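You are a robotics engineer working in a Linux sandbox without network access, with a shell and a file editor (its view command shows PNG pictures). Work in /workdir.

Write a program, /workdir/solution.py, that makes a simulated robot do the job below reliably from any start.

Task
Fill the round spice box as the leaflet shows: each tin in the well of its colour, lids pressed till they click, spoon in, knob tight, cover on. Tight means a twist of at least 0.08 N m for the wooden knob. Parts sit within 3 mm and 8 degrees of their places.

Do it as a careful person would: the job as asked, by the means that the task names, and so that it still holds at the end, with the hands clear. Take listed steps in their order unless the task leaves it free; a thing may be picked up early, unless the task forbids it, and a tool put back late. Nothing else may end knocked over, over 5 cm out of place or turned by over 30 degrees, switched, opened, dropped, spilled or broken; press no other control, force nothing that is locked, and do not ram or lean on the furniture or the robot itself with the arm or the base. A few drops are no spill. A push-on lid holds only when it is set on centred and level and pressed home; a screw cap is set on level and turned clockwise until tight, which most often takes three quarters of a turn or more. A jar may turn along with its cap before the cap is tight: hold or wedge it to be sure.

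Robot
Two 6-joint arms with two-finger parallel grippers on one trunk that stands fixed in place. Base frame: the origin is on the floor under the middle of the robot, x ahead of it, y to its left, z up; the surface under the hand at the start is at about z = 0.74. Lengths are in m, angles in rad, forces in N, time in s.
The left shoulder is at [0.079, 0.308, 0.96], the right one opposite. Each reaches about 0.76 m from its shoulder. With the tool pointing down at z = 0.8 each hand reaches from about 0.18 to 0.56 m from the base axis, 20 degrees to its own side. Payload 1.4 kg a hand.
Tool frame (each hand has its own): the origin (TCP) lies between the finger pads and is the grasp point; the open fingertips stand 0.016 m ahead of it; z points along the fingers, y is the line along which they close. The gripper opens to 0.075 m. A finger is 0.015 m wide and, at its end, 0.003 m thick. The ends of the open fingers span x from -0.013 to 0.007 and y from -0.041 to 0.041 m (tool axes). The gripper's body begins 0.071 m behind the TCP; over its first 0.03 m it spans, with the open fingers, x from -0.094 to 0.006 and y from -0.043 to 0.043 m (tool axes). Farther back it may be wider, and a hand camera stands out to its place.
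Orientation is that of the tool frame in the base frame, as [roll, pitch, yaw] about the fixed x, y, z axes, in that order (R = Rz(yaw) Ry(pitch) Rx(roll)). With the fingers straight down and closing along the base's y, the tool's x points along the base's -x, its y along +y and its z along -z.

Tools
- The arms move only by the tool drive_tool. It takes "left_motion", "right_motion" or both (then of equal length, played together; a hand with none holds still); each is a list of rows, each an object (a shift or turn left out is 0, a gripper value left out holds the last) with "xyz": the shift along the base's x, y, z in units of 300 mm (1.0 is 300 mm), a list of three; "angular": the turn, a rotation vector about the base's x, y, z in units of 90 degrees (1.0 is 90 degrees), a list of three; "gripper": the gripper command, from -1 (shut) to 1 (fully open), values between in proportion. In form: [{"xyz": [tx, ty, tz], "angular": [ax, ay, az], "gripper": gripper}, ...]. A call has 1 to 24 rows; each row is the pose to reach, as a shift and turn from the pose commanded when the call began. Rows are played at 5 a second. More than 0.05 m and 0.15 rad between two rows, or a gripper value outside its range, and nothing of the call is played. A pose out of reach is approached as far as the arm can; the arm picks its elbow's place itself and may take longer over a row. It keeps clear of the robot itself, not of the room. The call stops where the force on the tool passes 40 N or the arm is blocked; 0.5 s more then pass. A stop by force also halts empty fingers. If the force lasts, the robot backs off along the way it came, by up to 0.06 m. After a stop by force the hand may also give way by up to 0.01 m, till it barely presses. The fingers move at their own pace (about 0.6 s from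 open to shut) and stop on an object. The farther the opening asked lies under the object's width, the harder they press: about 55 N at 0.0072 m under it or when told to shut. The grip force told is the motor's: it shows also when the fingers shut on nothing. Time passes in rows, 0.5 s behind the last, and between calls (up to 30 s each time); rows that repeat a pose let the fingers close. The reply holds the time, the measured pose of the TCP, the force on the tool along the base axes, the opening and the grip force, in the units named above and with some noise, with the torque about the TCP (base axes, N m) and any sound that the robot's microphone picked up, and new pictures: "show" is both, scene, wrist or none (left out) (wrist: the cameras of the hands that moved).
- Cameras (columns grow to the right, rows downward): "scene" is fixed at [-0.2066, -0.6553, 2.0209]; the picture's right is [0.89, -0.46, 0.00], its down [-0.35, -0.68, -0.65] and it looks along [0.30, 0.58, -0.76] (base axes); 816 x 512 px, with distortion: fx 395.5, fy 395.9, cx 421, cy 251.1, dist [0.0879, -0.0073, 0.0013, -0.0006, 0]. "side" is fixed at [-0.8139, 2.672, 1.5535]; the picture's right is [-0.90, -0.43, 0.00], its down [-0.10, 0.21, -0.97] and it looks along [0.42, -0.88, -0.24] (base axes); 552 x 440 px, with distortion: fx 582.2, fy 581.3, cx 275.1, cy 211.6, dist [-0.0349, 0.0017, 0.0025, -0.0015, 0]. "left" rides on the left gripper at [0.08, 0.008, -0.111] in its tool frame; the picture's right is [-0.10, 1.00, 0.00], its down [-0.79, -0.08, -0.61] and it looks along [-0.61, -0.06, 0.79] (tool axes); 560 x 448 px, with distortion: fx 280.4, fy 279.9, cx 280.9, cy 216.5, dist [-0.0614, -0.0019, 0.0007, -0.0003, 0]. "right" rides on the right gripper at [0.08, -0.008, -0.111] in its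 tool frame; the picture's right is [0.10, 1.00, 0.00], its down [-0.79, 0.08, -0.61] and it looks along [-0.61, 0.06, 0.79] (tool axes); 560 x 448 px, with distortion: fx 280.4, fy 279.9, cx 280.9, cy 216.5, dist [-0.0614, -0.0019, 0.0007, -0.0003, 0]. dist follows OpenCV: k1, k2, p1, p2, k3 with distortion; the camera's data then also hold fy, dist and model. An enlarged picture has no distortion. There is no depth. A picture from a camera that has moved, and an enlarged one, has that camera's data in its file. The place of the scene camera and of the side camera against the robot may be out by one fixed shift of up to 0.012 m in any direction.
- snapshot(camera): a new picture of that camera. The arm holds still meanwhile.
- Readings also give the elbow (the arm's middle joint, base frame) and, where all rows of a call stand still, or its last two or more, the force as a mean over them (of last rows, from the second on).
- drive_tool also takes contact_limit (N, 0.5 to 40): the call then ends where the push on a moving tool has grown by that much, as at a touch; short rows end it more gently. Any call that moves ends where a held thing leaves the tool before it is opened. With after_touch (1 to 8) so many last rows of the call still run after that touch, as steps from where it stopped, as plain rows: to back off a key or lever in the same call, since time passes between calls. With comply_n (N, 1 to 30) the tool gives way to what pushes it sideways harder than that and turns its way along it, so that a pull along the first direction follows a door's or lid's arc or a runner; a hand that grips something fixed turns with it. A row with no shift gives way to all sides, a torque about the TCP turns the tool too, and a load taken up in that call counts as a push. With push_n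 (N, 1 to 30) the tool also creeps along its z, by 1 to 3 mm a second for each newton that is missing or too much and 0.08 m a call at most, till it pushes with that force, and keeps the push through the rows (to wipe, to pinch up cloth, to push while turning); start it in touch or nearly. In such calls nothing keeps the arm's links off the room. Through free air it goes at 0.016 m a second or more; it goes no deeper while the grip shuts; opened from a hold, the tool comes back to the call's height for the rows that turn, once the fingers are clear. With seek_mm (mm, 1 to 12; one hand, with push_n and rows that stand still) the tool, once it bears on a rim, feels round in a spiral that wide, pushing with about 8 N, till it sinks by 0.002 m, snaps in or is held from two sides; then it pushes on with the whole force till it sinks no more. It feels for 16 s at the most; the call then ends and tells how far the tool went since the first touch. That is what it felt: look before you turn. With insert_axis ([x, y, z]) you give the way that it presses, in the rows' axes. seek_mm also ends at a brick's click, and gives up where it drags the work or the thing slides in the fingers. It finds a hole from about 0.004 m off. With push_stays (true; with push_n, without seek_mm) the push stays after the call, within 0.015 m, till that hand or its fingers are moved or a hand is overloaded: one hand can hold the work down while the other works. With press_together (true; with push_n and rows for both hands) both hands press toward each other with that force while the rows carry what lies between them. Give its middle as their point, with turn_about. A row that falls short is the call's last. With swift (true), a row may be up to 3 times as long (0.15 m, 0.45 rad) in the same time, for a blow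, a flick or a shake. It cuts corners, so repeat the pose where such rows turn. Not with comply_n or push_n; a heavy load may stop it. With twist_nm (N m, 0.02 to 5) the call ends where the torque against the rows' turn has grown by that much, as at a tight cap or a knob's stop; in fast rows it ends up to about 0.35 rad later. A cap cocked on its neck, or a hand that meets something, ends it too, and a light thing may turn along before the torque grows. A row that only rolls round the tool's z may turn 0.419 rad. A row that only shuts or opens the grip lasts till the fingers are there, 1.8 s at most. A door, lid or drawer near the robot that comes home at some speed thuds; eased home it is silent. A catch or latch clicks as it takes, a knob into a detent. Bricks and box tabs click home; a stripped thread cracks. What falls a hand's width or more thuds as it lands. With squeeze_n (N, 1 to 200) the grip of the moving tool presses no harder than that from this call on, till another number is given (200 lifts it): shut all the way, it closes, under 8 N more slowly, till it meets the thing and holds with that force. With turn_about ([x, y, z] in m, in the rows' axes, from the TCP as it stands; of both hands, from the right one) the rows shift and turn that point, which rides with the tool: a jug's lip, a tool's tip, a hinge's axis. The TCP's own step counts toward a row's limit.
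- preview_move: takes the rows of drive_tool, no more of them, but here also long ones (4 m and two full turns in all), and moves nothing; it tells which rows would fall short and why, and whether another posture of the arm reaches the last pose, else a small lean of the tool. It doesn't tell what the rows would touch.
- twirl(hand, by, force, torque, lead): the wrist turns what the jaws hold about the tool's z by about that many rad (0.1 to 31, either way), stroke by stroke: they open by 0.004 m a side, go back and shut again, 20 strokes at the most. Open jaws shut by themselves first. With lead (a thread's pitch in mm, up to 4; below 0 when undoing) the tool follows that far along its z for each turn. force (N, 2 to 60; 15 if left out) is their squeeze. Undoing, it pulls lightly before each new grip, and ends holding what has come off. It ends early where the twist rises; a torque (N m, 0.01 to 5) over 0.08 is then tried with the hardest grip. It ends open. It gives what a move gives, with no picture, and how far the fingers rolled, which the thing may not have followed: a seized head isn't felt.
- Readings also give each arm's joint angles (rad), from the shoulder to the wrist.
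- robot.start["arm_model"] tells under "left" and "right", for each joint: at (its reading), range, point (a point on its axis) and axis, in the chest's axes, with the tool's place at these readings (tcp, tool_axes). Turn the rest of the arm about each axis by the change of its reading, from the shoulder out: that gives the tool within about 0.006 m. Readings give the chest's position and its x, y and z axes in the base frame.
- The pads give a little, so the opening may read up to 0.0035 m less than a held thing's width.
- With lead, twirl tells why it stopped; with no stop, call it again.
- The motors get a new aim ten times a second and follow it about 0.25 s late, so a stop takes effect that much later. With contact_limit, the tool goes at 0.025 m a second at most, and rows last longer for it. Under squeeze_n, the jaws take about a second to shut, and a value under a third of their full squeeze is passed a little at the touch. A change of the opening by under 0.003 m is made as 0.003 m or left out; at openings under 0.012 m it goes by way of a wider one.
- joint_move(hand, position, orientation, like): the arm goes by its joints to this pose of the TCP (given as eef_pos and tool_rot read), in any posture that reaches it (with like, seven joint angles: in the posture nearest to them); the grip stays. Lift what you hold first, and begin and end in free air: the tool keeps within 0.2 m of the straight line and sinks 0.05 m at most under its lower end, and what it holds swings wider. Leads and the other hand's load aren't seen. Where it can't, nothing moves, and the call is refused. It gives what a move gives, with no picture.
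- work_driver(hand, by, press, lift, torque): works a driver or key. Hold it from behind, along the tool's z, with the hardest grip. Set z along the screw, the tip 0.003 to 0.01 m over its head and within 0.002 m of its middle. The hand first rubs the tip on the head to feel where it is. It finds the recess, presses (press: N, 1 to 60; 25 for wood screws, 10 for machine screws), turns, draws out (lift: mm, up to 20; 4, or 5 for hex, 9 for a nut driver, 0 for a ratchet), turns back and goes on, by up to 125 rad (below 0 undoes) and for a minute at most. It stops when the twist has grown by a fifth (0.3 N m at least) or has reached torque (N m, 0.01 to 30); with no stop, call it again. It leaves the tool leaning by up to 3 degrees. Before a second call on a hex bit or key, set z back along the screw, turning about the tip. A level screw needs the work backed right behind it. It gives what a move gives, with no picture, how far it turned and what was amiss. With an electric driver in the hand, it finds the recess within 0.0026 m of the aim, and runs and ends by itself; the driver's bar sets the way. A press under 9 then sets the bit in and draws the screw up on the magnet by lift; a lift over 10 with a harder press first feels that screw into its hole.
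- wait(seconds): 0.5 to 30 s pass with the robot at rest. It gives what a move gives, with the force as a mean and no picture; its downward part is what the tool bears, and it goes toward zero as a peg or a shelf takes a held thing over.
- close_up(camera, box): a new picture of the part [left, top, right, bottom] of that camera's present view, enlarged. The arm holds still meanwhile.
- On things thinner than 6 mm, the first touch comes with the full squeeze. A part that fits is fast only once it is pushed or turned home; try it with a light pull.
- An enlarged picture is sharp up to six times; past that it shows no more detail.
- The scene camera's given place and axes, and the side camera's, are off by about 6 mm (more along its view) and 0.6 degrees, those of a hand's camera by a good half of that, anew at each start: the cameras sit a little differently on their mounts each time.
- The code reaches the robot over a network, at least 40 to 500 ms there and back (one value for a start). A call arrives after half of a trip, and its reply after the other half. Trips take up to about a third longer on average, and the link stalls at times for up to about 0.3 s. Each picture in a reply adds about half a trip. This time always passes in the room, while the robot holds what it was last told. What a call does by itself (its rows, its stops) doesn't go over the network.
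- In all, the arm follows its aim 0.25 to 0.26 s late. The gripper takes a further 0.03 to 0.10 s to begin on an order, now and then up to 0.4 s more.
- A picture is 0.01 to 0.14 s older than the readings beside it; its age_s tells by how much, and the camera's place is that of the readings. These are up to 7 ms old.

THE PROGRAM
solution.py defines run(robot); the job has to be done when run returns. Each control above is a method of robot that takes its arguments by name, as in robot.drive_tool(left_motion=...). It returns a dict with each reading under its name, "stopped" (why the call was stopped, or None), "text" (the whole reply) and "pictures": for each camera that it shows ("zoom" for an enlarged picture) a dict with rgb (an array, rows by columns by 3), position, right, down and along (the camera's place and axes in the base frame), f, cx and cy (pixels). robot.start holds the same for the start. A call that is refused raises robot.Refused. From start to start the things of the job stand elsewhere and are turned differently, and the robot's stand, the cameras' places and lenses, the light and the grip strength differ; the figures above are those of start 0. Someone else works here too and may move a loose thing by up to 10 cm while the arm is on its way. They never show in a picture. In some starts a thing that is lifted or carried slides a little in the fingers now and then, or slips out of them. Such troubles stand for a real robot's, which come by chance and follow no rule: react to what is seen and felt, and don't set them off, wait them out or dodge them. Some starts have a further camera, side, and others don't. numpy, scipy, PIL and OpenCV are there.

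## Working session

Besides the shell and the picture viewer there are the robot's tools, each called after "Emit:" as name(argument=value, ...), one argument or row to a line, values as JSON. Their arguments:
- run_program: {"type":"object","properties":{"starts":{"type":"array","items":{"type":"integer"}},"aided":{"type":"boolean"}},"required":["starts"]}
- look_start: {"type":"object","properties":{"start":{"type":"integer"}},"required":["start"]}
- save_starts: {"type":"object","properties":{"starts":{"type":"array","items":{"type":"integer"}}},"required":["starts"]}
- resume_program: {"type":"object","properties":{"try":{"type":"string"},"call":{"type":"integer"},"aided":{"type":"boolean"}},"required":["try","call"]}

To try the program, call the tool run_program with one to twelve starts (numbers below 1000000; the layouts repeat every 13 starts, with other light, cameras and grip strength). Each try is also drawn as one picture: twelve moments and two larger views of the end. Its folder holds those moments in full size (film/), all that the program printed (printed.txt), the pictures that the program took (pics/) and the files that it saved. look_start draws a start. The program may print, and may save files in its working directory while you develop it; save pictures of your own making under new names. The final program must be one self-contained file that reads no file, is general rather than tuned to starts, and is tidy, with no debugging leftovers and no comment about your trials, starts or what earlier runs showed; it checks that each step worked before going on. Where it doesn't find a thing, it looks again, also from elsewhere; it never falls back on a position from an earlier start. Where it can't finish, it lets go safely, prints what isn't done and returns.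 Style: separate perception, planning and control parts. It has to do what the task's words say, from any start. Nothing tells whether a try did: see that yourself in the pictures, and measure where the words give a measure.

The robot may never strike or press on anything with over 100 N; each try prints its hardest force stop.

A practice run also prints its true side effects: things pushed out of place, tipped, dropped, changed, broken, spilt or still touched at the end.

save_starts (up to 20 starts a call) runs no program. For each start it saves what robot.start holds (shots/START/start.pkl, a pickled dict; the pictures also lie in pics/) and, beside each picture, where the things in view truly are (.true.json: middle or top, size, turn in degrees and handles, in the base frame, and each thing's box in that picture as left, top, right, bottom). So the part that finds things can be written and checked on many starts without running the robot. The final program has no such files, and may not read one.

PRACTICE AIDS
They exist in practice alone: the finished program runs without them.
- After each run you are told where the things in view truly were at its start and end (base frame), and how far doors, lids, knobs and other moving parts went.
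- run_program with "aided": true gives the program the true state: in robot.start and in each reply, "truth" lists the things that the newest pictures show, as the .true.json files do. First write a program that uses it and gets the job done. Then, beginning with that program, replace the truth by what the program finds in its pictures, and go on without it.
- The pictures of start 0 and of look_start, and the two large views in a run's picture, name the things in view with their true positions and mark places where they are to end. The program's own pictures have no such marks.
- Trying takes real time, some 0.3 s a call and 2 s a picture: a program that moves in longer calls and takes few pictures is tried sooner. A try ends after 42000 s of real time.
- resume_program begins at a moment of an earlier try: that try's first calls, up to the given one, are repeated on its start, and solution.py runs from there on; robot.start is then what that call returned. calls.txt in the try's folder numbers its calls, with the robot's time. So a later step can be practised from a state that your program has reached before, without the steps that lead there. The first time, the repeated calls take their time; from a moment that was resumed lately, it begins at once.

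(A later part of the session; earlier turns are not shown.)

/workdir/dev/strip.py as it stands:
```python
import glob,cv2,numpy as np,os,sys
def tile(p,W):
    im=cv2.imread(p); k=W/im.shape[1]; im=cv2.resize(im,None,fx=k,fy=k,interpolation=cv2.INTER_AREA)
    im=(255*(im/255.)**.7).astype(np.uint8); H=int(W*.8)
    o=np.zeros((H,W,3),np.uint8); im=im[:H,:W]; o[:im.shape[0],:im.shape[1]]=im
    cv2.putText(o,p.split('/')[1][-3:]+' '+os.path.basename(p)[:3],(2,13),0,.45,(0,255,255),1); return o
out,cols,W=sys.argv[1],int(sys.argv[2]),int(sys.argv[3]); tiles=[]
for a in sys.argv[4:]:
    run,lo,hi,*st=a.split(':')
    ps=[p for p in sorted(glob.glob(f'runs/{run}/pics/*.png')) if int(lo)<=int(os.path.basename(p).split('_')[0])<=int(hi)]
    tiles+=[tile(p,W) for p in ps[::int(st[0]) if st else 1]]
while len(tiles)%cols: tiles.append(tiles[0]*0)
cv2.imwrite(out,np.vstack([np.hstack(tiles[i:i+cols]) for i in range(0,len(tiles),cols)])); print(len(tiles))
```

View /workdir/v/a.png

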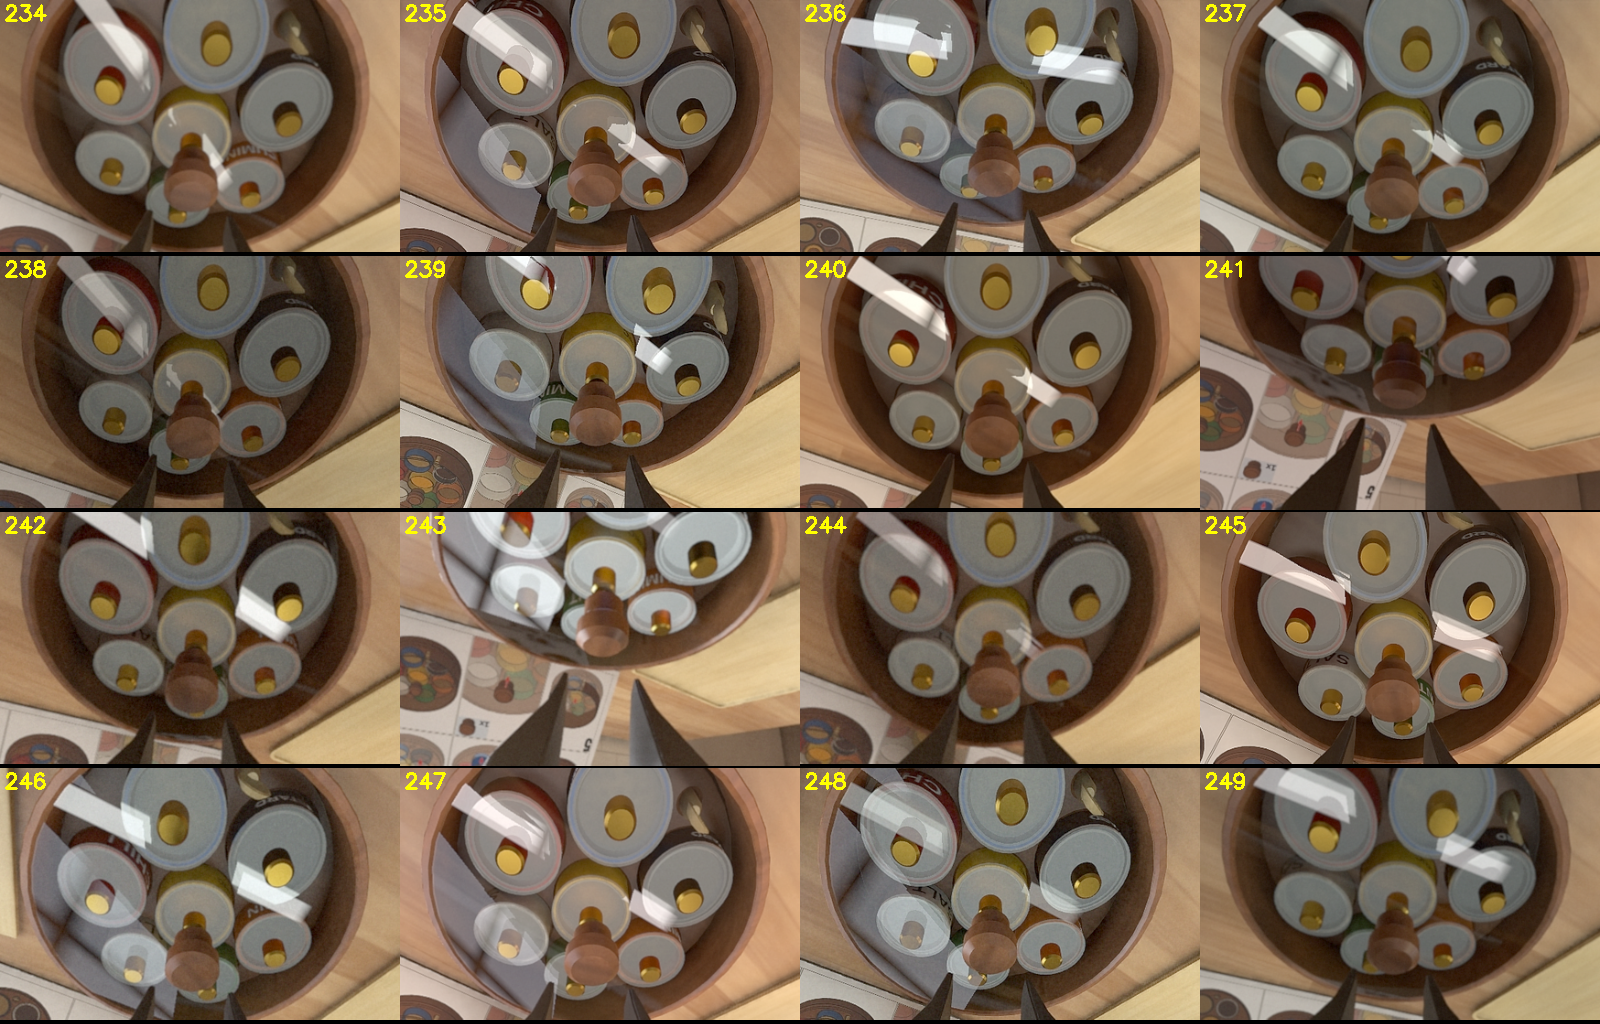

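View /workdir/v/b.png

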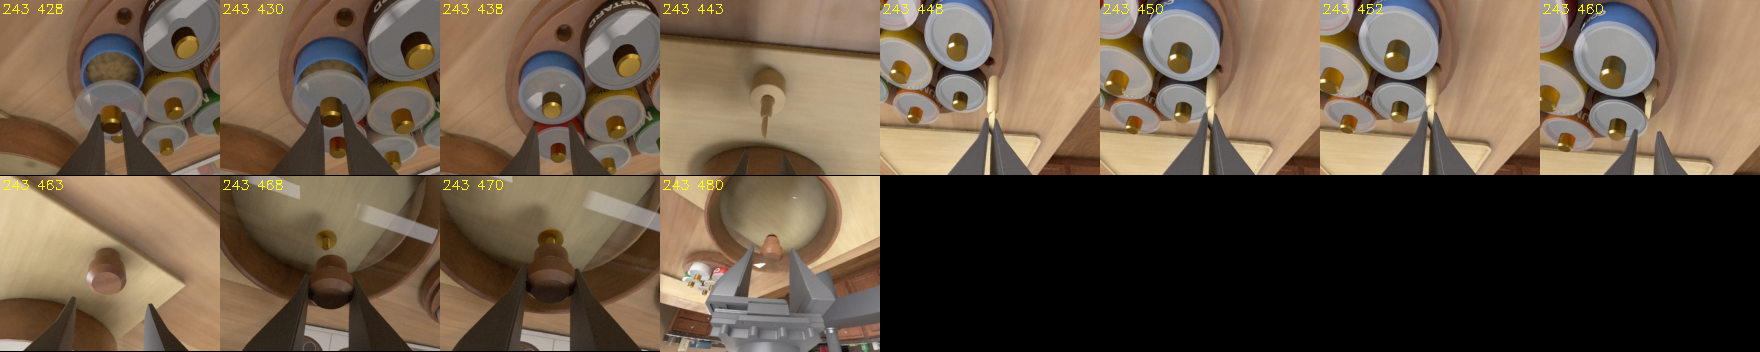

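```bash
cd /workdir && python dev/strip.py v/b.png 9 190 050_start235:205:230 050_start241:222:246 051_start247:196:240 051_start249:236:260; cmp solution.py runs/051_start249/solution.py && echo same; grep -n "^TIGHT" solution.py
```

```text
36
same
1867:TIGHT = 0.14                        # twist beyond that of the loose knob, well over what is asked
```

View /workdir/v/b.png

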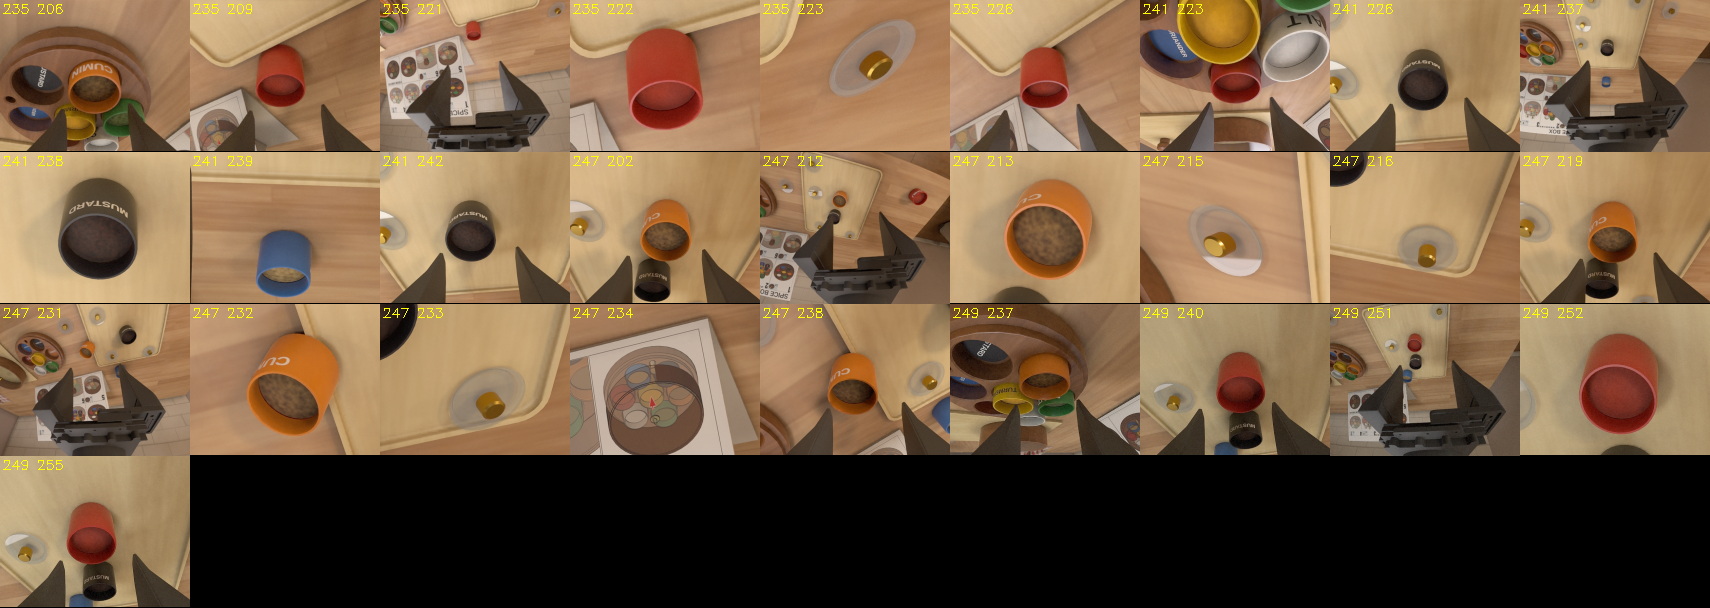

